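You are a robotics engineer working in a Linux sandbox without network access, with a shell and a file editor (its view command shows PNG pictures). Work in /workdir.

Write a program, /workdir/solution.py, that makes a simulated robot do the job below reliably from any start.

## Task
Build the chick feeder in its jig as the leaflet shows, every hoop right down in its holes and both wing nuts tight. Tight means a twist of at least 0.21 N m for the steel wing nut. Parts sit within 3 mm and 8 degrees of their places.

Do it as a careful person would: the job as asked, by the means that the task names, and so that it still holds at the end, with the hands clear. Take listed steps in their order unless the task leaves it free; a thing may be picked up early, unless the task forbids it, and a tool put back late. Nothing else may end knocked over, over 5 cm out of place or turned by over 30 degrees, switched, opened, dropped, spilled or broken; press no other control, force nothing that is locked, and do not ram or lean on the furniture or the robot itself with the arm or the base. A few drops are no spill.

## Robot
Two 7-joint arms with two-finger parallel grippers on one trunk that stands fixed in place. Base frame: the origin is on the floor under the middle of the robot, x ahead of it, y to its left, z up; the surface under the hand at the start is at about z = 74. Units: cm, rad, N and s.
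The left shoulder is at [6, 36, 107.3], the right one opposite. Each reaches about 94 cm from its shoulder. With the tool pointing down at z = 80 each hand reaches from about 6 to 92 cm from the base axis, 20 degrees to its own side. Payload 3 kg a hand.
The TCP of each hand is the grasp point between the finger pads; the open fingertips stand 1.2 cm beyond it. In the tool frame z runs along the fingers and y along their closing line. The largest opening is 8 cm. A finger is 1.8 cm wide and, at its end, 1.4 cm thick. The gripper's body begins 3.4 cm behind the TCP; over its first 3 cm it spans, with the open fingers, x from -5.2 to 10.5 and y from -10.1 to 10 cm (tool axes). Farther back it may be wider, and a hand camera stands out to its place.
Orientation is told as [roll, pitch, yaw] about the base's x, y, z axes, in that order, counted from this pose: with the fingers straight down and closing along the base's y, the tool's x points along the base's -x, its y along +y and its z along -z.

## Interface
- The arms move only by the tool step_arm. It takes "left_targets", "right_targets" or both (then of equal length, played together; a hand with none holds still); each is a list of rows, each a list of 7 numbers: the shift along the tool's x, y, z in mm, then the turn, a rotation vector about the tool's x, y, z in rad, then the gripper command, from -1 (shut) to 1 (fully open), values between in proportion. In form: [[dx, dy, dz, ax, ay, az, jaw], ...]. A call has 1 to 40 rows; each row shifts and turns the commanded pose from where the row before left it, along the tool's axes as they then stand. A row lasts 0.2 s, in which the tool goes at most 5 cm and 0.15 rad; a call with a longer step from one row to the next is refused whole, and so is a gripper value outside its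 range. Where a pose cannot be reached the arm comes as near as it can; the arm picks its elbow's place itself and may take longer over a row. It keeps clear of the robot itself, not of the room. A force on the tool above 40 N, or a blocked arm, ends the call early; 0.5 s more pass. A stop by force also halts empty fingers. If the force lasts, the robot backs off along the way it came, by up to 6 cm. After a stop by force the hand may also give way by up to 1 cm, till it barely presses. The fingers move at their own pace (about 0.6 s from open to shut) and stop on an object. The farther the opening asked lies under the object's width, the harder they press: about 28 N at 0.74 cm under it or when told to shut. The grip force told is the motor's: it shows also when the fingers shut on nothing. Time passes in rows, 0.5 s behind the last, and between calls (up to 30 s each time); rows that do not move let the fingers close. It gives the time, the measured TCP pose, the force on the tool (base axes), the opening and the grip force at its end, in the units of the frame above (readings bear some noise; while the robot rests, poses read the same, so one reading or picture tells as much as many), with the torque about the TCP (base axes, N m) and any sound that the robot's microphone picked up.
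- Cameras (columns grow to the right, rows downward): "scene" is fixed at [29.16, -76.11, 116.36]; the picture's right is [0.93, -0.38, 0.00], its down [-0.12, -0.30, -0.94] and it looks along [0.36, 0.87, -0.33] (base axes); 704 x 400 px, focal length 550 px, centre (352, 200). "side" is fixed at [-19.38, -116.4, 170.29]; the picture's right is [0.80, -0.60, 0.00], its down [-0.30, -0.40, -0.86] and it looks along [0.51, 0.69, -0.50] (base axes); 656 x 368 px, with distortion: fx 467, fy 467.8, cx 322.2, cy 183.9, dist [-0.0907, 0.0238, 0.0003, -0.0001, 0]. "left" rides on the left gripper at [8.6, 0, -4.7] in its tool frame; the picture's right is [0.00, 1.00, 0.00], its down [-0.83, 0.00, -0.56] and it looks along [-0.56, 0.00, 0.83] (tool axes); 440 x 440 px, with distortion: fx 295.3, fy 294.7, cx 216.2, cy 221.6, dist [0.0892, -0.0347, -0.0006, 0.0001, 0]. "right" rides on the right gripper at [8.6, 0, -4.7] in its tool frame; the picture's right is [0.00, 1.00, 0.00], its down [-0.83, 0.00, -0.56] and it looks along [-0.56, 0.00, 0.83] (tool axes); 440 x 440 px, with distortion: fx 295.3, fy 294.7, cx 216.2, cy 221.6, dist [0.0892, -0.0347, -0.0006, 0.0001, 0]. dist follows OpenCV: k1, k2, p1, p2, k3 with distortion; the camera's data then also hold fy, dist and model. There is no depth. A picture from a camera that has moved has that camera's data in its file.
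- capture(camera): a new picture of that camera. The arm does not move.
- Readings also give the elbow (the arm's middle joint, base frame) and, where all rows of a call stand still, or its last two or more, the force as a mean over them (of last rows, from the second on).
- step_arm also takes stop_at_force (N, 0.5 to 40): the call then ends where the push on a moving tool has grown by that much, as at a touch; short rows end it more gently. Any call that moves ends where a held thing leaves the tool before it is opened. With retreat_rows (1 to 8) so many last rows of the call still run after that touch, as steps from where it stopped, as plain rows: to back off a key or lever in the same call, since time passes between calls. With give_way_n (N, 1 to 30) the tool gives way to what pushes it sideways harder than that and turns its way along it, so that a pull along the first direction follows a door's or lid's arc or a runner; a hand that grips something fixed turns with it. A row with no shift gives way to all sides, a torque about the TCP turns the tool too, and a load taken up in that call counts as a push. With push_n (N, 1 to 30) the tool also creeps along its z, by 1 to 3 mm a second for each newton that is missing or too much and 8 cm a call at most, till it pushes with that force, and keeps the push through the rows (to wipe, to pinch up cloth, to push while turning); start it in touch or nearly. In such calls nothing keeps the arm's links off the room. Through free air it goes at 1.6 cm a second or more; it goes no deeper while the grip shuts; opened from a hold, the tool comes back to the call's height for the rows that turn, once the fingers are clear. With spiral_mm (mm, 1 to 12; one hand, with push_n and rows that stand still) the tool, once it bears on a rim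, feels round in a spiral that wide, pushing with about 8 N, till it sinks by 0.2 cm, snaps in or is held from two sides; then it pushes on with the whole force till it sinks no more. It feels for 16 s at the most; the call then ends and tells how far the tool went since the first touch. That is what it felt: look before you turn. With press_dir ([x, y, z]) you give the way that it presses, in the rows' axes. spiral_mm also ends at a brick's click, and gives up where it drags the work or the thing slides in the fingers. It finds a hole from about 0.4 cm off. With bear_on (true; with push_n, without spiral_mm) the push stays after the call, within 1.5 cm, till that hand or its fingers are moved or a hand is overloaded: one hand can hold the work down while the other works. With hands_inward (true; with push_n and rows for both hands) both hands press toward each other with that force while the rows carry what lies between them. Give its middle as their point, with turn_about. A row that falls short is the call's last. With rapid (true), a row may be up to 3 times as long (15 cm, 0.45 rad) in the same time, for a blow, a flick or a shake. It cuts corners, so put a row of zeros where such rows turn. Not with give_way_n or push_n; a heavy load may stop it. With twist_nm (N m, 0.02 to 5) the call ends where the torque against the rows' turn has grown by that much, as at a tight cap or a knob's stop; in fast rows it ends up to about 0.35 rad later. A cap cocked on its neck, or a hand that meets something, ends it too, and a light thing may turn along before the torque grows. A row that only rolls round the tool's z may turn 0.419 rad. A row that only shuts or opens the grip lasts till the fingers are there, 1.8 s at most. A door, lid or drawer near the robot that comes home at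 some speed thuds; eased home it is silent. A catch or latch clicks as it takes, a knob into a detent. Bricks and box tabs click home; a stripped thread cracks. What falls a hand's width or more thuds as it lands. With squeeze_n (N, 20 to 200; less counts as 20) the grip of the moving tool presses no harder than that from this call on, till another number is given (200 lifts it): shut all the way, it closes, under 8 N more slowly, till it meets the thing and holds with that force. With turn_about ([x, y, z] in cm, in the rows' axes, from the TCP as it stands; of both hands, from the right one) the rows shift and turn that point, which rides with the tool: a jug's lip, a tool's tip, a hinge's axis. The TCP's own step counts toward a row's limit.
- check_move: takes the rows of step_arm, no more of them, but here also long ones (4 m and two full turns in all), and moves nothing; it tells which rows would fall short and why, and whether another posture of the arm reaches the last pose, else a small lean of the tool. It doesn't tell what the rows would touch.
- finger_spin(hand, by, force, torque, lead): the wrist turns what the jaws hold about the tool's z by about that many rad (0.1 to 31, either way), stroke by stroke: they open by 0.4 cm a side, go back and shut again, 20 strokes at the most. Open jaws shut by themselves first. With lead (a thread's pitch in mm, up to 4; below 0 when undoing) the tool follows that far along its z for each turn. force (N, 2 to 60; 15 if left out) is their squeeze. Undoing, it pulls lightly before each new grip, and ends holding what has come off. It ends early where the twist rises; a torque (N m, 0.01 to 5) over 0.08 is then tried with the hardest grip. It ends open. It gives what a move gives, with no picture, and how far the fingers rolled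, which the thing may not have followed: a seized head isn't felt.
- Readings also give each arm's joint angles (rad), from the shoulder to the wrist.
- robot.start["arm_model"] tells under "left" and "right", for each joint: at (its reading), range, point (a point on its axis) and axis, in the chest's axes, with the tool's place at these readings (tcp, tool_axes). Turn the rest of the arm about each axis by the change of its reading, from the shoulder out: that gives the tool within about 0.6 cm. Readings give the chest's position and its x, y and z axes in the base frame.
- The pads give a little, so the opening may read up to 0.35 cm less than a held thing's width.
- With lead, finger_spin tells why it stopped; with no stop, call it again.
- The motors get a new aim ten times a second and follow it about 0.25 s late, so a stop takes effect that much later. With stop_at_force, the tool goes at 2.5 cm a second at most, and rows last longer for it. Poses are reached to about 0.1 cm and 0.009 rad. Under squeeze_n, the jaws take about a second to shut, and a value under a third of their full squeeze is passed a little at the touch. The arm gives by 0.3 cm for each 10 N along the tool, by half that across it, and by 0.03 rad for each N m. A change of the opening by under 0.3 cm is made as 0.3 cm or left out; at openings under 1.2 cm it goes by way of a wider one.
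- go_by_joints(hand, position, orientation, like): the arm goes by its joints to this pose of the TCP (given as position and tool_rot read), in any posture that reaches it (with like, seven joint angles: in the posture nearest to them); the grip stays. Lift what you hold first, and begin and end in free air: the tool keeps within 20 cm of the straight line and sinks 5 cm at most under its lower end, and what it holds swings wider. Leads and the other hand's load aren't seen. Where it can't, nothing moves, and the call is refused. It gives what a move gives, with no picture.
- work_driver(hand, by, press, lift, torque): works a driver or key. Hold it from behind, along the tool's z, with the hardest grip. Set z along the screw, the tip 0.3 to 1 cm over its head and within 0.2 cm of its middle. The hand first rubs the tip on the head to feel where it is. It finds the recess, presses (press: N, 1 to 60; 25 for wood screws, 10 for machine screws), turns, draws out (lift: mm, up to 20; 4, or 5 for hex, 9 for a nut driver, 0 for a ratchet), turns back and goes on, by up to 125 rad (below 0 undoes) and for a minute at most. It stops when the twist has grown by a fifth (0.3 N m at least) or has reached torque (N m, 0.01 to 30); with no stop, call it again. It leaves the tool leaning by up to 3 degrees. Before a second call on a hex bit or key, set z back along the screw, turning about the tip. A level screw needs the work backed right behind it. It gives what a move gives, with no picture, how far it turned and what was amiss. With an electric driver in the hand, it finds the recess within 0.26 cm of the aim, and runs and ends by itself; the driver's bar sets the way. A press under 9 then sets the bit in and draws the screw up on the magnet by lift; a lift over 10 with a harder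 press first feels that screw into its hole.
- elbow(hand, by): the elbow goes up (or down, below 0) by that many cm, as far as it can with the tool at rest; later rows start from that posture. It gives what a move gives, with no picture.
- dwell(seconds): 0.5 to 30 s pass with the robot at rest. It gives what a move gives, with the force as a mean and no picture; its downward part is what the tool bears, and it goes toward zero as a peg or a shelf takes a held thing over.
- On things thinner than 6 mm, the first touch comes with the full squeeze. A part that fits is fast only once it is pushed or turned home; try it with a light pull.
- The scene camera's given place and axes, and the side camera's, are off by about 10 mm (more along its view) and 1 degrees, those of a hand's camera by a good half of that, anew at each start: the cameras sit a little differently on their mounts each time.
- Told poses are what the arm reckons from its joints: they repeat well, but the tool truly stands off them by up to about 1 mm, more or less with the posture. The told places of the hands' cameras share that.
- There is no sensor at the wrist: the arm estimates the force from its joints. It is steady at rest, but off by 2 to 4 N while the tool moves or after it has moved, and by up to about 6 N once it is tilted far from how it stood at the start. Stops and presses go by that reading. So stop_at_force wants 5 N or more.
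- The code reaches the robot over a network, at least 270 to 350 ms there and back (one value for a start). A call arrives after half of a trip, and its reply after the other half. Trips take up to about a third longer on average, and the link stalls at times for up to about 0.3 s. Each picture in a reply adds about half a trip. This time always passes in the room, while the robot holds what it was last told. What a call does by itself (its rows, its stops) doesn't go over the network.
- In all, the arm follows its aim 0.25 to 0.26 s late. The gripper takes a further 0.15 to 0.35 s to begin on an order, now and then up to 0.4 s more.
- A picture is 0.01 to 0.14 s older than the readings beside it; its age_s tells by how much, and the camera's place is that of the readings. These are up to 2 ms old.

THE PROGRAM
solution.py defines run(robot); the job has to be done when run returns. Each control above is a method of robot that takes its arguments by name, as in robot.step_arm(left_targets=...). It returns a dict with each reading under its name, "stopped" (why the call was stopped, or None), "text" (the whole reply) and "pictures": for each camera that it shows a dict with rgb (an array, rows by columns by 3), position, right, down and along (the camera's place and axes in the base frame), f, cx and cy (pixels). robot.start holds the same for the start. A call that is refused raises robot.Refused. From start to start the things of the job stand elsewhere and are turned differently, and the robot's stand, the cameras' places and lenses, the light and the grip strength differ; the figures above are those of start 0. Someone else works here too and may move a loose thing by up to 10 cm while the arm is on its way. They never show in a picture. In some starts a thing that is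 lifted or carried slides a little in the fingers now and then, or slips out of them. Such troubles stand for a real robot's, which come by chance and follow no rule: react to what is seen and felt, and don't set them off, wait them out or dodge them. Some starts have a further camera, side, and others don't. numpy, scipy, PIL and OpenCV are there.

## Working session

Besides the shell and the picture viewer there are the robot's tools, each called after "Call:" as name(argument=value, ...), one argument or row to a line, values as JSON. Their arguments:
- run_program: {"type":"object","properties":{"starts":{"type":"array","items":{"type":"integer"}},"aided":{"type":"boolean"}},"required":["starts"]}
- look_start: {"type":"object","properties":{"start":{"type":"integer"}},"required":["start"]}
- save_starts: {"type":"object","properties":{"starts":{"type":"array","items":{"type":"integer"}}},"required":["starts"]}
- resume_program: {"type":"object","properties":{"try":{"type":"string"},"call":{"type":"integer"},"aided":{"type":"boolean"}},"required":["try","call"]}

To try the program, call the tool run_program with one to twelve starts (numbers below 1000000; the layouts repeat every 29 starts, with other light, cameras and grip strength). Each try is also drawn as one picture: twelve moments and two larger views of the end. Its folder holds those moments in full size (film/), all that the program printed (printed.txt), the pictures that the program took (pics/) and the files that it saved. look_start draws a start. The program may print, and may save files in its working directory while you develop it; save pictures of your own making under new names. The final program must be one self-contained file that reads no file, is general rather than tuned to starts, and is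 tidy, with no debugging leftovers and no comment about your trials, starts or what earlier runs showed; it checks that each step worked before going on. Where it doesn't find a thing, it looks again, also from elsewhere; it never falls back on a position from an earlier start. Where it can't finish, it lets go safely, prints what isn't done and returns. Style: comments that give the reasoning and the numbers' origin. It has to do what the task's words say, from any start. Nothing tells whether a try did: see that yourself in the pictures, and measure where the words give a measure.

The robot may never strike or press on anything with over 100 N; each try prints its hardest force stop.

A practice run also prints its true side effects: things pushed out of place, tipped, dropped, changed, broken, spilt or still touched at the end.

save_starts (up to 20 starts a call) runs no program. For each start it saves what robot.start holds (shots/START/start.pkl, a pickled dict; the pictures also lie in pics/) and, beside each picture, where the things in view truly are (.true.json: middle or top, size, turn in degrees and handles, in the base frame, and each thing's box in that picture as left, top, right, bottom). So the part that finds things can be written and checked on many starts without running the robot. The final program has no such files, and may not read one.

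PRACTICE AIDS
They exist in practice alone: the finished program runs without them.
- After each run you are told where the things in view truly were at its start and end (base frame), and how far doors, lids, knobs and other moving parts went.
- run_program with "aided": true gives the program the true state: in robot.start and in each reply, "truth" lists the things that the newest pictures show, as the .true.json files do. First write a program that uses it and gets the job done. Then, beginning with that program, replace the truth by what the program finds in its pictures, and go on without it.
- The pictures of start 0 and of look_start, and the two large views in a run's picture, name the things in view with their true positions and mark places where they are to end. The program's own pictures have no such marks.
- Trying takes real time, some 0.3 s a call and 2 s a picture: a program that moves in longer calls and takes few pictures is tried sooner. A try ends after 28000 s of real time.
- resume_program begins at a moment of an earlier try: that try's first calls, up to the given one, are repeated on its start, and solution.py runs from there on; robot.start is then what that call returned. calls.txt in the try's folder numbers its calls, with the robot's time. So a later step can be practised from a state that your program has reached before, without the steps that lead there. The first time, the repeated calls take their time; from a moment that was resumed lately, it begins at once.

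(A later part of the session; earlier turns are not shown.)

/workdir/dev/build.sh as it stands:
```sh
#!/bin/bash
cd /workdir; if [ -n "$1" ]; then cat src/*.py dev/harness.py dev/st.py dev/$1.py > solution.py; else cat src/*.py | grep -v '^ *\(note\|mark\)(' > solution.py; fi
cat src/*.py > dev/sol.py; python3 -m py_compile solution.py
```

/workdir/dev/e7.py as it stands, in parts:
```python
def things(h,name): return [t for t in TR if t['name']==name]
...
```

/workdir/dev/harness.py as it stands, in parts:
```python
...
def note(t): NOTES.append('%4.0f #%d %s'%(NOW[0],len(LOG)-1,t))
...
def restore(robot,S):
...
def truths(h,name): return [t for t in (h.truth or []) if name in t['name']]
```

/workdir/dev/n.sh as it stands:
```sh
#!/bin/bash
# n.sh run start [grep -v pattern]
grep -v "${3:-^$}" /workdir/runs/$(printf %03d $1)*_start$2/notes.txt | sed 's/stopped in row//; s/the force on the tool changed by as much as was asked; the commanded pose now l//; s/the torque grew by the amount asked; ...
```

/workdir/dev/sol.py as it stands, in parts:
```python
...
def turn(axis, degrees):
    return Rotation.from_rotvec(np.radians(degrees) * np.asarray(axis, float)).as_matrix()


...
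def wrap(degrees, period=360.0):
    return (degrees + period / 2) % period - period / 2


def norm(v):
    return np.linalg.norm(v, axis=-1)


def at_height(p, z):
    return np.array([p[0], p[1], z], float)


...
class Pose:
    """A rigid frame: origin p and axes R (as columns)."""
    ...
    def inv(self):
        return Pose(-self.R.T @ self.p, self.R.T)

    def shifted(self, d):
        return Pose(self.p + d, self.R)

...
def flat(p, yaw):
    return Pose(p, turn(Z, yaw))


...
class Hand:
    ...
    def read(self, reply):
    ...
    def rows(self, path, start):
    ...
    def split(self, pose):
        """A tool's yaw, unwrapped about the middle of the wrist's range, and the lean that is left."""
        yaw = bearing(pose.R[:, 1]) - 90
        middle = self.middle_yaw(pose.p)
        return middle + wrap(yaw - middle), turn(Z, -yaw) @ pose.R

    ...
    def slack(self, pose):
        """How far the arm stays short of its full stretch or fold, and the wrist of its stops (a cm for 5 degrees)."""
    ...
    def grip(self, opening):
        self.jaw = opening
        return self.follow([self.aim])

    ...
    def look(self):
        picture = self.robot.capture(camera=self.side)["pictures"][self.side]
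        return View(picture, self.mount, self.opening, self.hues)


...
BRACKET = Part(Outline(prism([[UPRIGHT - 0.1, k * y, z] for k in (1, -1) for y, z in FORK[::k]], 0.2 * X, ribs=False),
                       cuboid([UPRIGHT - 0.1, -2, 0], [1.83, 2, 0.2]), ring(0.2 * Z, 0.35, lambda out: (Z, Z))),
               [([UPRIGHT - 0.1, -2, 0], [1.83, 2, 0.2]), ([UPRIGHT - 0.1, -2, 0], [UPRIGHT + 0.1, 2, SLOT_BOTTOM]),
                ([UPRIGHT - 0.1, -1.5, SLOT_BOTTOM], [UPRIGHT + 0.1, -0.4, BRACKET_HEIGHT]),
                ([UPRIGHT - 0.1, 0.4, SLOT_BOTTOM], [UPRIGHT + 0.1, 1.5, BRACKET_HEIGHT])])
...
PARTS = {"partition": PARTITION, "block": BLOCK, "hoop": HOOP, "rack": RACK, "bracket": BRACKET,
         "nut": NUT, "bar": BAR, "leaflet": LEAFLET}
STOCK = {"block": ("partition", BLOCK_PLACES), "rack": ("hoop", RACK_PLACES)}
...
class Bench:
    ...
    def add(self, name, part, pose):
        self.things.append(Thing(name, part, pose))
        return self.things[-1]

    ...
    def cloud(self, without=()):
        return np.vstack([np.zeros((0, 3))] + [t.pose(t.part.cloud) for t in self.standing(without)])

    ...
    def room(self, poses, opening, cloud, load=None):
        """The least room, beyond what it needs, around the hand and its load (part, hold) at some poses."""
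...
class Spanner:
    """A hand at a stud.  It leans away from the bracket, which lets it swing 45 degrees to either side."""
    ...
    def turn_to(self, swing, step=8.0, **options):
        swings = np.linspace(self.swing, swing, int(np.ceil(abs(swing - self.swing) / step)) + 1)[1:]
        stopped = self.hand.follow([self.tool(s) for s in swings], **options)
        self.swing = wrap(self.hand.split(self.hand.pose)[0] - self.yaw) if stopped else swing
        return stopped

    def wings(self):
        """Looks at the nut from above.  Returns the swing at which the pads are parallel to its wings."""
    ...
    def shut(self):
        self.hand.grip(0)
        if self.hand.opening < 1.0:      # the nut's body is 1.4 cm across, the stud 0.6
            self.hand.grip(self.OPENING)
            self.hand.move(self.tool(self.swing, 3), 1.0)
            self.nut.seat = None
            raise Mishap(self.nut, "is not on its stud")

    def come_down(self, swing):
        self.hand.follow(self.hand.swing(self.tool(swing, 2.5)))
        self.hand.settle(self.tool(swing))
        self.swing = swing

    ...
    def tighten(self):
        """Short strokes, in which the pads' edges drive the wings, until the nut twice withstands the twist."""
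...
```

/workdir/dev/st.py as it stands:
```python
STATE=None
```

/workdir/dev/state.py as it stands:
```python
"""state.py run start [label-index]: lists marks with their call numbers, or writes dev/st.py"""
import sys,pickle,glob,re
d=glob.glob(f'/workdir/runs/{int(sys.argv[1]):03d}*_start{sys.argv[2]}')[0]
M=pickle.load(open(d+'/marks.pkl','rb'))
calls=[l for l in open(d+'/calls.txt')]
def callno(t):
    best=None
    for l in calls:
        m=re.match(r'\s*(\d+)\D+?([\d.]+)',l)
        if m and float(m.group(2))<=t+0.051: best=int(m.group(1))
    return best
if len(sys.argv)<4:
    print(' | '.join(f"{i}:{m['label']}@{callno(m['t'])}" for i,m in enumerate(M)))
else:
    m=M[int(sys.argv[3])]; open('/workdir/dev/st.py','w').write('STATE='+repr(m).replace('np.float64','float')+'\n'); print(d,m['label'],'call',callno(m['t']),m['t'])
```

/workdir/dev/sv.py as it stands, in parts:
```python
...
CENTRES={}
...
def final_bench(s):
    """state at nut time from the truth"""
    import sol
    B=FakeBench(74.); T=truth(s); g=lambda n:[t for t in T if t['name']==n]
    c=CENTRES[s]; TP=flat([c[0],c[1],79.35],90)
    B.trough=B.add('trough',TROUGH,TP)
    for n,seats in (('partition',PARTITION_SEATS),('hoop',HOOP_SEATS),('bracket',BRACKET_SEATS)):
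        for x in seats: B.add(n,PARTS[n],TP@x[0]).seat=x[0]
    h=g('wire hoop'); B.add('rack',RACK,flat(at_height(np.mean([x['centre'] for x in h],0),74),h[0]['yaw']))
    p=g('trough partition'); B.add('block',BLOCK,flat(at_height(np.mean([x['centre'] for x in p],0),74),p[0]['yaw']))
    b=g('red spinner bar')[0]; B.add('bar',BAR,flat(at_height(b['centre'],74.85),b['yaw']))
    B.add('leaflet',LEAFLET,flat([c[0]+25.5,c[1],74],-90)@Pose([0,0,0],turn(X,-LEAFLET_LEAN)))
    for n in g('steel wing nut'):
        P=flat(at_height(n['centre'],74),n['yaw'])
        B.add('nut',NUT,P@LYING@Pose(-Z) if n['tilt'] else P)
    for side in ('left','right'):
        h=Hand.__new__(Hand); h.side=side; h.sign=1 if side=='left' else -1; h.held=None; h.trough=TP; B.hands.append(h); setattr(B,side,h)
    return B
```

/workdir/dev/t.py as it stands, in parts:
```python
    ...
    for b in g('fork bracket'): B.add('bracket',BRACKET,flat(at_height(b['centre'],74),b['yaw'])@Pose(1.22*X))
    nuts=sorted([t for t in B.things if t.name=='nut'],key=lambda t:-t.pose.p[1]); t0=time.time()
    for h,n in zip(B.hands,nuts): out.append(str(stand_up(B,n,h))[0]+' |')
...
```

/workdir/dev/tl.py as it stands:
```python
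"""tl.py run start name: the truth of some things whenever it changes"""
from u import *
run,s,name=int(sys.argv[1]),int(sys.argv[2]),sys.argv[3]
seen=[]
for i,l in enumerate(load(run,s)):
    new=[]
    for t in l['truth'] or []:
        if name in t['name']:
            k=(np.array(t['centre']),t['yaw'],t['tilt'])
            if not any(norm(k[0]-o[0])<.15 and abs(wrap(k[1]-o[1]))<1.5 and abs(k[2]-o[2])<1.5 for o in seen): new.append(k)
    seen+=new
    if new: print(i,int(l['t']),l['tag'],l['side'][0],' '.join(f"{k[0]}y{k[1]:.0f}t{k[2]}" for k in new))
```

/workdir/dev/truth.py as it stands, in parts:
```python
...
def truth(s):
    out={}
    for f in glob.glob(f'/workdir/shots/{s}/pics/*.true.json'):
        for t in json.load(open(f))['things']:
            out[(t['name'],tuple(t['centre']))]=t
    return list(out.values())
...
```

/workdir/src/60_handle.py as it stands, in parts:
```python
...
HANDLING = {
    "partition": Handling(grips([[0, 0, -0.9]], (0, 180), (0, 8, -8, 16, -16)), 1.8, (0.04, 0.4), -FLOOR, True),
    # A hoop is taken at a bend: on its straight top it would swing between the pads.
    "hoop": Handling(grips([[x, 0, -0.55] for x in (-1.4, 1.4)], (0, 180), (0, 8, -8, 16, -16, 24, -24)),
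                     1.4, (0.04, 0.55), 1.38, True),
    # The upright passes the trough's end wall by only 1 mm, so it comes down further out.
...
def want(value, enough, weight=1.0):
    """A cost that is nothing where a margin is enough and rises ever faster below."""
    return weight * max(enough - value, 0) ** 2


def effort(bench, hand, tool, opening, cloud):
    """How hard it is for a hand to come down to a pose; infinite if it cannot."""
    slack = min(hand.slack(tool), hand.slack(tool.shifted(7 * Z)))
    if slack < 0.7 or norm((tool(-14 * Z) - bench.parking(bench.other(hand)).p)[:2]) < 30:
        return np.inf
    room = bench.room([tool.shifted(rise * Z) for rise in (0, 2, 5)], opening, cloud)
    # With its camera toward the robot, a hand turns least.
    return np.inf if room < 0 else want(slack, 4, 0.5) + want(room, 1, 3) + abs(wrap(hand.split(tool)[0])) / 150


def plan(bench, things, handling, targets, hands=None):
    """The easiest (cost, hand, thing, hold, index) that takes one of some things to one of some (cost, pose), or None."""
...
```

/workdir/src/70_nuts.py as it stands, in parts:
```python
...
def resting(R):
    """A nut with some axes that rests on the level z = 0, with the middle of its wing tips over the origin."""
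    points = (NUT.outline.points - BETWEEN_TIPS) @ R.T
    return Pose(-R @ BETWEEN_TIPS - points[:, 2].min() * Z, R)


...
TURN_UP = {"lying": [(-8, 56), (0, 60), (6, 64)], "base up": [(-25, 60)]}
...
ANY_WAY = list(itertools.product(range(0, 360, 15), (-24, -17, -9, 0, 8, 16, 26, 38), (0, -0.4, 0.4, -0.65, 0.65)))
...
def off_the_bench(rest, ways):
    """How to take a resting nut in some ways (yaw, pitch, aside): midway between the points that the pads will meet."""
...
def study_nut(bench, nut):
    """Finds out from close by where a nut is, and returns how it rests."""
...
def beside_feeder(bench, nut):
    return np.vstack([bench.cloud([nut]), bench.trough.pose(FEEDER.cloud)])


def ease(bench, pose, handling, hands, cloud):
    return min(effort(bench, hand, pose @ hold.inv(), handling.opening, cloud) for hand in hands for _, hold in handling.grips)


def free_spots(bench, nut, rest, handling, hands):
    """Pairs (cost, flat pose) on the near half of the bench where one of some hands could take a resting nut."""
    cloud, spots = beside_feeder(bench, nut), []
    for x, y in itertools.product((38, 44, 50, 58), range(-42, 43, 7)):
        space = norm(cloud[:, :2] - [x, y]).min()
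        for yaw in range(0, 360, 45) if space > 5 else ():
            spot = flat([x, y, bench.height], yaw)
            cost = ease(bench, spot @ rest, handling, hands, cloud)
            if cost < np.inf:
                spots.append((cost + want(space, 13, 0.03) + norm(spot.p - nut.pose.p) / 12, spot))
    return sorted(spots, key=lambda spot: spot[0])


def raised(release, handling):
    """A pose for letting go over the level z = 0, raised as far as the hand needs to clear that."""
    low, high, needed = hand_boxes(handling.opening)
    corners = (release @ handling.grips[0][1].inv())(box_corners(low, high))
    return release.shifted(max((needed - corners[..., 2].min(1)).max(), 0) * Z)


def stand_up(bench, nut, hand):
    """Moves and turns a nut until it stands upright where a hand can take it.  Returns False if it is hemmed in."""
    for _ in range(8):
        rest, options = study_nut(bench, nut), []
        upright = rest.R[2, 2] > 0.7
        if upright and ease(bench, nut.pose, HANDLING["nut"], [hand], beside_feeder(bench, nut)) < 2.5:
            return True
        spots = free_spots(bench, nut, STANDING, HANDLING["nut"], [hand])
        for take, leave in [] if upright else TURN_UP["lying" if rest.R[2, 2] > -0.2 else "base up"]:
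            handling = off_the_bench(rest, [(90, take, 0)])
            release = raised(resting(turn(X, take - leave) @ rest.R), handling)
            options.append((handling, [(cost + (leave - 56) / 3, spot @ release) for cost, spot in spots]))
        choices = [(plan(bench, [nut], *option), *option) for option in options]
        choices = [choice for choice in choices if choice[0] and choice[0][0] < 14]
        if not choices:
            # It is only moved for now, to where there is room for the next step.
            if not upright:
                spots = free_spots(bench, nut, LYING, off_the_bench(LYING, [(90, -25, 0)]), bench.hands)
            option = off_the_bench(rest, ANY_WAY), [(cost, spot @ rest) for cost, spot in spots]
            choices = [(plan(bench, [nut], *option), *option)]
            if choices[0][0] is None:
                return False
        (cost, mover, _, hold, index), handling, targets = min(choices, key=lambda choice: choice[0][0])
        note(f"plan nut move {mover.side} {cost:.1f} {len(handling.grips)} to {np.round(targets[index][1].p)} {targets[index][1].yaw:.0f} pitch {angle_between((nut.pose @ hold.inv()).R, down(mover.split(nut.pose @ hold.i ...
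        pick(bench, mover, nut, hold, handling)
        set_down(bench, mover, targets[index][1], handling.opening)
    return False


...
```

View /workdir/dev/a.png

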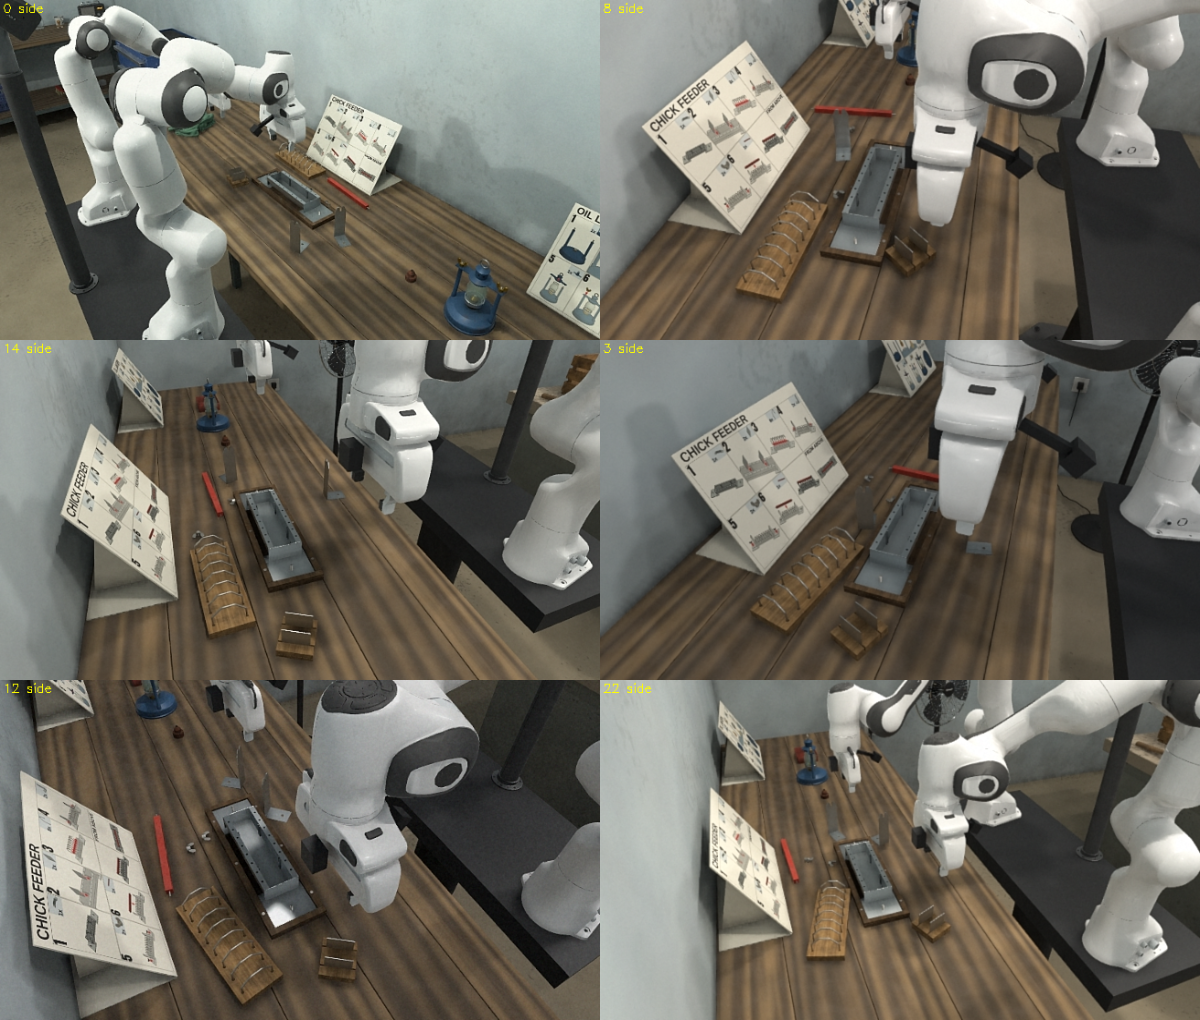

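```bash
cd /workdir && python3 - <<'E'
def sub(p,a,b):
    s=open(p).read(); assert a in s,(p,a); open(p,'w').write(s.replace(a,b,1))
sub('src/60_handle.py','''    # With its camera toward the robot, a hand turns least.
    return np.inf if room < 0 else want(slack, 4, 0.5) + want(room, 1, 3) + abs(wrap(hand.split(tool)[0])) / 150
''','''    if room < 0:
        return np.inf
    # With its camera toward the robot a hand turns least; and its wrist should not lean out over other people's things.
    return (want(slack, 4, 0.5) + want(room, 1, 3) + abs(wrap(hand.split(tool)[0])) / 150
            + want(max(46, abs(tool.p[1])), abs(tool(-25 * Z)[1]), 0.1))
''')
sub('src/70_nuts.py','itertools.product((38, 44, 50, 58), range(-42, 43, 7))','itertools.product((40, 45, 50, 58), range(-42, 43, 7))')
E
dev/build.sh e11; cat >> dev/sv.py <<'E'
def start_bench(s):
    B=final_bench(s); B.things=[t for t in B.things if t.seat is None]
    T=truth(s); g=lambda n:[t for t in T if t['name']==n]
    for k,(kind,pl) in STOCK.items():
        H=next(t for t in B.things if t.name==k)
        for p in pl: B.add(kind,PARTS[kind],H.pose@p)
    for b in g('fork bracket'): B.add('bracket',BRACKET,flat(at_height(b['centre'],74),b['yaw'])@Pose(1.22*X))
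    next(t for t in B.things if t.name=='leaflet').pose.p[0]=B.trough.pose.p[0]+25
    return B
for s in range(29):
    t=[t for t in truth(s) if t['name']=='feeder trough']
    if t and s not in CENTRES: CENTRES[s]=t[0]['centre']
E
cat > dev/t2.py <<'E'
from sv import *
print(sorted(CENTRES))
for s,k in ((0,1),(15,0),(16,0)):
    B=start_bench(s); n=sorted([t for t in B.things if t.name=='nut'],key=lambda t:-t.pose.p[1])[k]
    rest=resting(turn(Z,-n.pose.yaw)@n.pose.R); H=off_the_bench(rest,ANY_WAY); print(s,n.pose.p,n.pose.yaw,B.trough.pose.p,[(t.name,t.pose.p[:2]) for t in B.things if t.name in('rack','bar','leaflet')])
    R=[]
    for w,(c,hold) in zip(ANY_WAY,H.grips):
        tool=n.pose@hold.inv()
        for h in B.hands:
            if h.slack(tool)>.7: R.append((B.room([tool.shifted(r*Z) for r in (0,2,5)],4.2,B.cloud()),w,h.side,round(c,1),effort(B,h,tool,4.2,B.cloud())))
    print(sorted(R,key=lambda r:-r[0])[:3])
E
python3 dev/t2.py
```

```text
[0, 1, 2, 3, 4, 5, 6, 7, 8, 9, 10, 11, 12, 13, 14, 15, 16, 17, 18, 19, 20, 21, 22, 23, 24, 26, 27, 28]
0 [ 69.542 -13.261  74.683] 79.0 [64.08  -1.943 79.35 ] [('rack', array([81.938, 17.138])), ('bar', array([ 82.6, -13.4])), ('leaflet', array([89.08 , -1.943]))]
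[(np.float64(-1.5999999999999774), (105, 0, -0.65), 'right', np.float64(4.8), inf), (np.float64(-1.5999999999999774), (285, 0, 0.65), 'right', np.float64(4.8), inf), (np.float64(-1.6216796234899835), (285, 8, 0.65), 'right', np.float64(5.8), inf)]
15 [71.232  3.456 74.683] -76.0 [59.196  3.146 79.35 ] [('rack', array([74.95 , 21.837])), ('bar', array([ 79.1, -10.2])), ('leaflet', array([84.196,  3.146]))]
[(np.float64(-0.015869158002232042), (285, -17, 0.4), 'left', np.float64(4.3), inf), (np.float64(-0.038520402274255794), (105, 8, 0.4), 'left', np.float64(3.2), inf), (np.float64(-0.038520402274255794), (105, 8, 0.4), 'right', np.float64(3.2), inf)]
16 [ 66.384 -14.488  74.683] 38.0 [59.081 -7.051 79.35 ] [('rack', array([74.075,  3.638])), ('bar', array([ 76.2, -26.4])), ('leaflet', array([84.081, -7.051]))]
[(np.float64(-0.0990110065605293), (330, 16, 0.65), 'right', np.float64(7.7), inf), (np.float64(-0.11908565454779907), (150, -9, -0.65), 'right', np.float64(6.8), inf), (np.float64(-0.1666751017528913), (150, -17, -0.65), 'right', np.float64(7.8), inf)]
```

```bash
cd /workdir && sed -i 's/P@LYING@Pose(-Z) if/P@Pose(-0.3*Y)@LYING if/' dev/sv.py && python3 - <<'E'
s=open('/workdir/dev/t.py').read()
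a=s.index("    B=final_bench"); b=s.index("    nuts=sorted")
open('/workdir/dev/plannuts.py','w').write(s[:a]+"    B=start_bench(s)\n"+s[b:])
E
(python3 dev/plannuts.py $(seq 0 13) > /tmp/a.txt 2>&1 &  python3 dev/plannuts.py $(seq 14 24) 26 27 28 > /tmp/b.txt 2>&1; wait); cat /tmp/a.txt /tmp/b.txt | sed 's/\[[^p]*p/p/g'
```

```text
0 5.2p0y6>-0 rM T | 7.4p8y4>150 rM 3.9p8y-45>135 rU T | 29s
1 7.6p0y-10>45 rM 3.1p8y-45>90 rU T | 6.6p8y194>90 rM 2.9p8y-0>135 rU T | 34s
2 F | 4.3p0y141>-45 rM T | 28s
3 6.9p8y-3>-60 rM 6.1p8y90>90 rU T | 6.2p8y2>-45 rU T | 13s
4 13.8p16y-34>105 rM 2.9p8y-0>-135 lU T | 4.7p0y61>0 rM 3.4p8y90>90 rU T | 28s
5 7.1p0y-44>90 rU T | 7.0p8y20>135 rU T | 3s
6 4.8p0y196>-0 rM T | 9.5p6y-6>90 rU T | 13s
7 6.1p9y-32>90 rM 2.9p8y-0>90 rU T | 8.0p0y193>135 rU T | 11s
8 7.5p0y3>-15 lM 3.6p8y-45>-135 lU T | 6.1p8y137>-45 rU T | 20s
9 5.8p0y150>90 rM 1.2p0y0>0 rM 1.2p0y0>0 rM 1.2p0y0>0 rM 1.2p0y0>0 rM 1.2p0y0>0 rM 1.2p0y0>0 rM 1.2p0y0>0 rM F | 9.4p8y-55>90 rU T | 38s
10 9.6p9y-34>-60 rM 1.3p0y-0>-0 rM 1.3p0y0>-0 rM 1.3p0y0>-0 rM 1.3p0y0>-0 rM 1.3p0y0>-0 rM 1.3p0y0>-0 rM 1.3p0y0>-0 rM F | 11.8p6y20>-0 rU T | 35s
11 7.1p8y32>225 rM 2.9p8y-0>90 rU T | 6.6p8y183>90 rU T | 14s
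12 9.7p6y-8>90 rU T | 10.7p6y-12>135 rU T | 2s
13 6.7p16y8>30 rM 3.4p8y-0>-135 lU T | 4.9p9y73>-60 rM 3.8p8y135>-0 rU T | 23s
14 12.0p26y219>-0 rM 3.0p8y45>45 lU T | 6.4p0y7>-0 rM 3.5p8y180>-45 rU T | 20s
15 8.1p0y14>-135 lU T | 4.6p0y11>0 rM 3.7p8y90>90 rU T | 13s
16 7.5p8y8>-30 rM 3.5p8y90>90 rU T | 7.1p8y191>90 rU T | 18s
17 8.0p0y13>90 rU T | 5.5p8y42>90 rM 7.8p8y-90>135 rU T | 9s
18 4.8p0y195>-0 rM T | 7.9p8y-3>-15 rM 4.2p8y-0>-135 lU T | 31s
19 6.5p8y16>-45 rM 3.2p8y45>-135 lU T | 4.6p0y-61>15 rM 3.8p8y45>-0 rU T | 33s
20 9.4p8y5>15 rM 2.9p8y-0>-135 lU T | 10.0p6y14>90 rU T | 20s
21 4.4p0y0>-30 rM 2.9p8y-0>90 rU T | 6.1p8y188>-0 rU T | 15s
22 6.0p8y-3>-15 rM 3.1p8y-45>90 rU T | 7.2p8y70>135 rU T | 13s
23 9.0p6y12>90 rU T | 6.4p8y164>90 rU T | 3s
24 5.9p0y126>-30 rM 2.9p8y-0>90 rU T | 10.4p6y-26>135 rU T | 14s
26 8.9p0y-5>135 rU T | 4.2p0y17>45 rM 3.2p8y-45>-45 rU T | 14s
27 9.5p0y53>90 rU T | 5.9p8y-14>45 rM 3.2p8y-45>90 rU T | 13s
28 9.2p0y7>-45 rM 2.9p8y45>-0 rU T | 8.6p8y-1>15 rM 3.5p8y-45>-0 rU T | 18s
```

```bash
cd /workdir && python3 - <<'E'
p='src/70_nuts.py'
s=open(p).read()
a=s.index('def free_spots('); b=s.index('def raised(')
s=s[:a]+'''def free_spots(bench, nut, rest, handling, hands):
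    """Pairs (cost, flat pose) on the near half of the bench; cheap where one of some hands could take a resting nut."""
    cloud, spots = beside_feeder(bench, nut), []
    for x, y in itertools.product((40, 45, 50, 58), range(-42, 43, 7)):
        space = norm(cloud[:, :2] - [x, y]).min()
        for yaw in range(0, 360, 45) if space > 5 else ():
            spot = flat([x, y, bench.height], yaw)
            cost = min(ease(bench, spot @ rest, handling, hands, cloud), 6)
            spots.append((cost + want(space, 13, 0.03) + norm(spot.p - nut.pose.p) / 15, spot))
    return sorted(spots, key=lambda spot: spot[0])


'''+s[b:]
s=s.replace("choice[0][0] < 14]","choice[0][0] < 16]")
open(p,'w').write(s)
E
dev/build.sh e11; sed -i 's/for s,k in .*/for s,k in ((2,0),):/' dev/t2.py; python3 dev/t2.py; (python3 dev/plannuts.py 9 4 0 > /tmp/a.txt 2>&1 &  python3 dev/plannuts.py 10 14 20 > /tmp/b.txt 2>&1; wait); cat /tmp/a.txt /tmp/b.txt
```

```text
[0, 1, 2, 3, 4, 5, 6, 7, 8, 9, 10, 11, 12, 13, 14, 15, 16, 17, 18, 19, 20, 21, 22, 23, 24, 26, 27, 28]
2 [68.845 -6.661 74.683] -33.0 [59.   -2.   79.35] [('rack', array([72.612, 12.775])), ('bar', array([ 77.6, -15.9])), ('leaflet', array([84., -2.]))]
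[(np.float64(-0.07647535661872701), (0, 26, 0.65), 'right', np.float64(7.5), inf), (np.float64(-0.1639661761165177), (45, 0, -0.65), 'left', np.float64(5.3), inf), (np.float64(-0.1639661761165177), (45, 0, -0.65), 'right', np.float64(5.3), inf)]
9 11.6[40.-27.p8y150>90 rU 4.9[40.7p0y0>-45 rM T | 5.8[40.-27.p8y-55>90 rU T | 5s
4 13.3[41.-0p16y-34>105 rM 2.9[40.-0p8y-0>-135 lU T | 4.2[40.-20.p0y61>0 rM 3.4[40.-20.p8y90>90 rU T | 26s
0 4.8[45.0p0y6>-0 rM T | 7.0[46.-15.p8y4>150 rM 3.8[40.-14.p8y-45>135 rU T | 29s
10 8.9[50.-34.p9y-34>-60 rM 8.7[51.-42.p8y90>-0 rU 6.7[50.-42.p0y17>-0 rM 6.5[50.-42.p0y-0>-0 rM 6.5[50.-42.p0y-0>-0 rM 6.5[50.-42.p0y-0>-0 rM 6.5[50.-42.p0y-0>-0 rM 6.5[50.-42.p0y-0>-0 rM F | 11.0[40.-34.p6y20>90 rU T | 24s
14 11.3[46.15p26y219>-0 rM 2.9[40.14p8y45>45 lU T | 6.0[49.-28.p0y7>-0 rM 3.4[50.-28.p8y180>-45 rU T | 18s
20 8.9[46.7p8y5>15 rM 2.9[45.7p8y-0>-135 lU T | 9.4[40.-20.p6y14>90 rU T | 19s
```

```bash
cd /workdir && python3 - <<'E'
def sub(p,a,b):
    s=open(p).read(); assert a in s,(p,a); open(p,'w').write(s.replace(a,b,1))
p='src/70_nuts.py'
s=open(p).read()
a=s.index('def free_spots('); b=s.index('def raised(')
s=s[:a]+'''def free_spots(bench, nut, rest, handling, hands, otherwise=np.inf):
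    """Pairs (cost, flat pose) on the near half of the bench where one of some hands could take a resting nut.

    otherwise: the cost of a spot where they could not.
    """
    cloud, spots = beside_feeder(bench, nut), []
    for x, y in itertools.product((40, 45, 50, 58), range(-42, 43, 7)):
        space = norm(cloud[:, :2] - [x, y]).min()
        for yaw in range(0, 360, 45) if space > 5 else ():
            spot = flat([x, y, bench.height], yaw)
            cost = min(ease(bench, spot @ rest, handling, hands, cloud), otherwise)
            spots.append((cost + want(space, 13, 0.03) + norm(spot.p - nut.pose.p) / 15, spot))
    return sorted((spot for spot in spots if spot[0] < np.inf), key=lambda spot: spot[0])


'''+s[b:]
a=s.index('def stand_up('); b=s.index('        (cost, mover, _, hold, index)')
s=s[:a]+'''def stand_up(bench, nut, hand):
    """Moves and turns a nut until it stands upright where a hand can take it.  Returns False if it is hemmed in."""
    to_stud = STANDING, HANDLING["nut"], [hand]
    to_turn = LYING, off_the_bench(LYING, [(90, -25, 0)]), bench.hands
    for _ in range(8):
        rest, choices = study_nut(bench, nut), []
        upright = rest.R[2, 2] > 0.7
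        if upright and ease(bench, nut.pose, HANDLING["nut"], [hand], beside_feeder(bench, nut)) < 2.5:
            return True
        if not upright:
            spots = free_spots(bench, nut, *to_stud, otherwise=6)
            for take, leave in TURN_UP["lying" if rest.R[2, 2] > -0.2 else "base up"]:
                handling = off_the_bench(rest, [(90, take, 0)])
                release = raised(resting(turn(X, take - leave) @ rest.R), handling)
                targets = [(cost + (leave - 56) / 3, spot @ release) for cost, spot in spots]
                choices.append((plan(bench, [nut], handling, targets), handling, targets))
        choices = [choice for choice in choices if choice[0] and choice[0][0] < 15]
        if not choices:
            # It is only moved for now, to where there is room for the next step.
            handling = off_the_bench(rest, ANY_WAY)
            targets = [(cost, spot @ rest) for cost, spot in free_spots(bench, nut, *(to_stud if upright else to_turn))]
            choices = [(plan(bench, [nut], handling, targets), handling, targets)]
            if choices[0][0] is None:
                return False
'''+s[b:]
open(p,'w').write(s)
sub('src/60_handle.py','    if room < 0:\n','    if room < -0.35:\n')
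E
dev/build.sh e11; (python3 dev/plannuts.py 2 10 > /tmp/a.txt 2>&1 &  python3 dev/plannuts.py 9 3 > /tmp/b.txt 2>&1; wait); cat /tmp/a.txt /tmp/b.txt; python3 dev/state.py 22 20; python3 dev/state.py 22 0
```

```text
2 9.4[59.-34.p9y12>-0 rM 6.3[41.0p8y45>-0 rU T | 3.9[58.-35.p0y141>-45 rM T | 27s
10 8.9[50.-34.p9y-34>-60 rM 8.7[51.-42.p8y90>-0 rU 7.4[45.14p8y-73>-45 rM T | 10.6[51.-42.p6y20>-0 rU T | 12s
9 11.6[40.-27.p8y150>90 rU 4.9[40.7p0y0>-45 rM T | 5.8[40.-27.p8y-55>90 rU T | 5s
3 6.5[45.-20.p8y-3>-60 rM 5.8[45.1p8y90>90 rU T | 5.5[40.-21.p8y2>-45 rU T | 12s
0:step@54 | 1:step@100 | 2:step@149 | 3:step@171 | 4:step@191 | 5:screw@217 | 6:tighten@313 | 7:step@372 | 8:screw@399 | 9:tighten@496
0:step@54 | 1:step@80 | 2:step@122 | 3:step@126 | 4:step@149 | 5:step@170 | 6:screw@198 | 7:tighten@294 | 8:step@345 | 9:screw@374 | 10:tighten@470 | 11:step@516 | 12:step@522 | 13:step@526 | 14:step@530 | 15:step@534 | 16:step@538
```

```bash
cd /workdir && python3 dev/state.py 22 0 9 && cat > dev/e15.py <<'E'
def main(robot):
    B=restore(robot,STATE); h=B.right
    nut=[t for t in B.things if t.name=='nut' and t.seat is not None and t.seat.p[0]<0][0]
    S=Spanner(B,h,nut); S.wings(); S.come_down(0); out=[]
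    def br(tag):
        h.look(); t=[t for t in truths(h,'bracket') if t['centre'][1]<-10]; tr=truths(h,'feeder trough')
        out.append(f"{tag}{t[0]['yaw']:.0f}" if t else tag+'?')
    turned=0
    while turned<2000:
        start=S.swing; S.shut(); br('s'); S.sunk=S.TRAVEL*(turned+90)/2160
        S.turn_to(-45,twist_nm=.45); br('t'); f=h.force; h.grip(S.OPENING); br('o'); turned+=start-S.swing; S.turn_to(45); br('b')
        note(' '.join(out)+f' {f} {h.force}'); out.clear()
E
dev/build.sh e15; ls runs | tail -12
```

```text
/workdir/runs/022_start0 screw call 374 758.1
021_start0
021_start1
021_start20
021_start5
022_start0
022_start1
022_start20
022_start5
023_start11
023_start14
023_start20
023_start3
```

Call:
resume_program(
  try="022_start0",
  call=374,
  aided=true,
)

```text
start 0: the program ran to its end; ended at 1032 s after 188 calls; force stops 0; side effects: none; picture: runs/024_start0/film.png
truly, at the start (base frame, cm): trough partition middle [52.9, 24.0, 77.2], turned -100.0 degrees; trough partition middle [52.2, 20.1, 77.2], turned -100.0 degrees; wire hoop middle [82.2, 28.4, 77.5], turned -91.0 degrees; wire hoop middle [82.1, 25.1, 77.5], turned -91.0 degrees; wire hoop middle [82.0, 21.9, 77.5], turned -91.0 degrees; wire hoop middle [82.0, 18.7, 77.5], turned -91.0 degrees; wire hoop middle [81.9, 15.5, 77.5], turned -91.0 degrees; wire hoop middle [81.8, 12.4, 77.5], turned -91.0 degrees; wire hoop middle [81.8, 9.1, 77.5], turned -91.0 degrees; wire hoop middle [81.7, 6.0, 77.5], turned -91.0 degrees; fork bracket middle [48.6, -26.8, 80.2], turned 18.0 degrees; fork bracket middle [61.9, -33.5, 80.2], turned -109.0 degrees; red spinner bar middle [82.6, -13.4, 74.8], turned -93.0 degrees; steel wing nut middle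 [72.2, -2.3, 75.0], turned -84.0 degrees; steel wing nut middle [71.8, -13.7, 74.7], turned 79.0 degrees; partition block middle [52.6, 22.1, 75.0], turned -100.0 degrees
truly, at the end (base frame, cm): trough partition middle [51.7, 22.9, 77.2], turned -105.0 degrees; trough partition middle [50.8, 19.0, 77.2], turned -105.0 degrees; wire hoop middle [82.2, 28.4, 77.5], turned -91.0 degrees; wire hoop middle [82.1, 25.1, 77.5], turned -91.0 degrees; wire hoop middle [82.0, 21.9, 77.5], turned -91.0 degrees; wire hoop middle [82.0, 18.7, 77.5], turned -91.0 degrees; wire hoop middle [81.9, 15.5, 77.5], turned -91.0 degrees; wire hoop middle [81.8, 12.4, 77.5], turned -91.0 degrees; wire hoop middle [81.8, 9.1, 77.5], turned -91.0 degrees; wire hoop middle [81.7, 6.0, 77.5], turned -91.0 degrees; fork bracket middle [64.2, 13.4, 81.7], turned 94.0 degrees; fork bracket middle [63.8, -17.3, 81.7], turned -87.0 degrees; red spinner bar middle [82.6, -13.4, 74.8], turned -93.0 degrees; steel wing nut middle [64.0, -18.5, 76.7], turned 132.0 degrees; partition block middle [51.3, 21.0, 75.0], turned -105.0 degrees; feeder trough middle [64.0, -1.9, 77.3], turned -90.0 degrees
```

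```bash
cd /workdir && grep -v "trough\|wings" runs/024_start0/notes.txt | cut -c1-120
```

```text
 773 #4 s-90 t-90 o-90 b-90 [-0.1  1.8  2.7] [0.4 1.1 0.9]
 785 #8 s-90 t-90 o-90 b-90 [ 0.  -0.1  1.2] [-1.2  1.4  0.2]
 796 #12 s-90 t-90 o-90 b-90 [0.4 0.  0.6] [-0.7 -1.  -0.2]
 808 #16 s-89 t-90 o-90 b-90 [0.6 1.  0.1] [-1.1  1.5  1.2]
 820 #20 s-89 t-89 o-89 b-89 [ 0.8  1.  -0.5] [-0.9 -0.5 -0.1]
 831 #24 s-89 t-89 o-89 b-89 [0.6 1.3 0.6] [-1.3 -0.1 -0.5]
 843 #28 s-89 t-89 o-89 b-89 [-0.3  0.4  0.4] [-0.7 -0.3 -0.2]
 855 #32 s-88 t-89 o-89 b-89 [0.8 1.5 0. ] [-0.9 -0.4  0. ]
 866 #36 s-88 t-89 o-89 b-89 [-0.4 -0.3 -0.8] [-1.  -1.  -0.4]
 878 #40 s-88 t-89 o-89 b-89 [ 1.2 -0.4 -0.3] [ 0.8 -0.5  0.3]
 890 #44 s-88 t-89 o-89 b-89 [ 1.5  0.  -0.5] [-1.3  0.5  1.8]
 901 #48 s-89 t-89 o-89 b-89 [-0.6  2.2  0.6] [-1.2  1.4  0. ]
 913 #52 s-88 t-88 o-88 b-88 [-0.2 -2.6 -0.2] [-0.9  0.9  2.2]
 925 #56 s-88 t-88 o-88 b-88 [-0.8 -1.4  0.1] [-1.1  0.3 -0.1]
 936 #60 s-88 t-88 o-88 b-88 [-0.3  0.4 -0.3] [-1.7  0.9  0. ]
 948 #64 s-88 t-88 o-88 b-88 [1.2 0.  1.2] [-0.9  0.9 -0.7]
 960 #68 s-88 t-88 o-88 b-88 [-0.8 -0.3 -1.3] [ 0.   0.8 -0.6]
 972 #72 s-88 t-88 o-88 b-88 [ 0.3 -0.3  1.4] [-2.7  0.7 -0.4]
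 983 #76 s-88 t-88 o-88 b-88 [-1.1 -1.5 -0.5] [-2.5  0.6 -1.1]
 995 #80 s-88 t-88 o-88 b-88 [0.  0.5 0.7] [-1.3 -0.7  2.5]
1008 #84 s-88 t-88 o-88 b-88 [ 0.4 -0.7 -0.1] [-0.6 -0.1 -1.2]
1019 #88 s-87 t-87 o-87 b-87 [-2.5 -0.1 -1.2] [-3.5  0.4 -0.8]
1031 #92 s-87 t-87 o-87 b-87 [ 0.1 -0.3 -0.2] [-0.9  0.5  1.3]
```

```bash
cd /workdir
for k in partition hoop bracket bar nut; do echo -n "$k hold: "; cat runs/{017,020,021,022}_start*/notes.txt | grep "hold $k" | awk '{print $5}' | sort -n | awk '{a[NR]=$1} END{print NR, a[1],a[2],a[3],a[int(NR*.05)+1],a[int(NR*.25)+1],a[int(NR/2)],a[NR]}'; echo -n "$k refit: "; cat runs/{017,020,021,022}_start*/notes.txt | grep "refit $k" | awk '{print $5}' | sort -n | awk '{a[NR]=$1} END{print NR, a[1],a[2],a[3],a[int(NR*.05)+1],a[int(NR*.25)+1],a[int(NR/2)],a[NR]}'; done; W=130 dev/n.sh 17 7 'trough \|refit' | tail -22;  python3 dev/tl.py 17 7 bracket;  python3 dev/tl.py 17 7 bar; python3 dev/tl.py 21 5 nut | tail -8
```

```text
partition hold: 21 0.62 0.64 0.66 0.64 0.68 0.71 0.84
partition refit: 0       
hoop hold: 67 0.81 0.81 0.82 0.83 0.88 0.92 0.97
hoop refit: 0       
bracket hold: 48 0.53 0.55 0.56 0.56 0.84 0.87 0.96
bracket refit: 24 0.82 0.83 0.83 0.83 0.86 0.89 0.97
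bar hold: 11 0.62 0.65 0.67 0.62 0.67 0.90 0.98
bar refit: 0       
nut hold: 43 0.65 0.73 0.74 0.74 0.80 0.85 0.92
nut refit: 155 0.00 0.00 0.00 0.00 0.80 0.86 0.96
 574 #81 probe [0.09 0.   0.  ] True -0.67 F [-0.3  0.1  1.6]
 575 #82 hold bracket 0.92 [ 0.26 -0.31 -0.57] [-1.9 -1.4 -0.2]
 578 #83 hold bracket 0.90 [ 0.03 -0.08 -0.19] [-1.4 -0.2  0.1]
 584 #83 probe [0.045 0.078 0.   ] False 0.42 F [ 0.5 -0.3  0. ]
 587 #83 home False -0.09 F [-0.3 -1.5  5.5]
 591 #83 plan bracket right [ 58.2 -42.7  74.3] pitch 0 yaw -5
 597 #85 resight bracket 0.94 234 moved [-0.12  0.05  0.  ] 0.5
 606 #86 resight bracket 0.91 234 moved [-0.01 -0.01  0.  ] 0.1
 614 #87 hold bracket 0.90 [-0.02 -0.07 -0.02] [-0.2  0.1 -0.1]
 618 #87 probe [0. 0. 0.] False 0.39 F [0.3 0.2 0.7]
 621 #87 home False -0.12 F [-0.6  0.8  2.1]
 625 #87 plan bar right [ 70.2 -33.2  75.1] pitch 0 yaw -0
 630 #89 resight bar 0.99 172 moved [-0.21 -0.03  0.  ] 0.0
 637 #90 resight bar 0.96 96 moved [ 0.01 -0.    0.  ] 0.0
 643 #90 STOP  4 (right hand): the held thing left the tool; the commanded pose is now the measured one
 646 #91 hold bar 0.62 [-0.06 -0.    0.44] [-0.  -0.4 -0.1]
 650 #92 hold bar 0.67 [-0.04 -0.    0.37] [ 0.   0.8 -0.1]
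 652 #93 hold bar 0.65 [-0.03  0.   -0.26] [0.1 1.2 0.1]
 658 #93 probe [0. 0. 0.] False 0.37 F [-0.9 -0.5  0.9]
 661 #93 home False -0.18 F [-2.1  0.1  1.1]
 665 #94 [('ition', 0), ('ition', 0), (' hoop', 1), (' hoop', 2), (' hoop', 1), (' hoop', 1), (' hoop', 1), (' hoop', 2), (' hoop'
 665 #95 [('ition', 0), ('ition', 0), (' hoop', 1), (' hoop', 2), (' hoop', 1), (' hoop', 1), (' hoop', 1), (' hoop', 2), (' hoop'
0 6 find_trough r [ 58.1 -41.4  80.2]y-95t0 [ 48.4 -24.9  80.2]y162t0
78 548 measure_hold r [59.   8.8 83.4]y90t0
79 554 measure_hold r [58.4  8.3 83.7]y90t4
80 561 measure_hold r [58.8  8.3 83.9]y90t0
81 566 measure_hold r [59.2  8.4 83.7]y90t1
82 574 measure_hold r [59.1  8.6 83.4]y90t2
83 578 measure_hold r [59.   8.4 83.7]y90t0
84 594 pick r [58.9  8.4 81.7]y90t0
87 613 measure_hold r [ 58.9 -22.8  84.4]y-91t0
88 628 pick r [ 59.  -22.3  81.7]y-90t0
0 6 find_trough r [ 70.  -33.2  74.8]y0t0
0 6 find_trough r [ 71.5 -22.7  74.7]y-70t90 [ 72.8 -16.4  74.7]y-134t90
30 146 overview l [44.6 15.8 74.6]y-63t117
```

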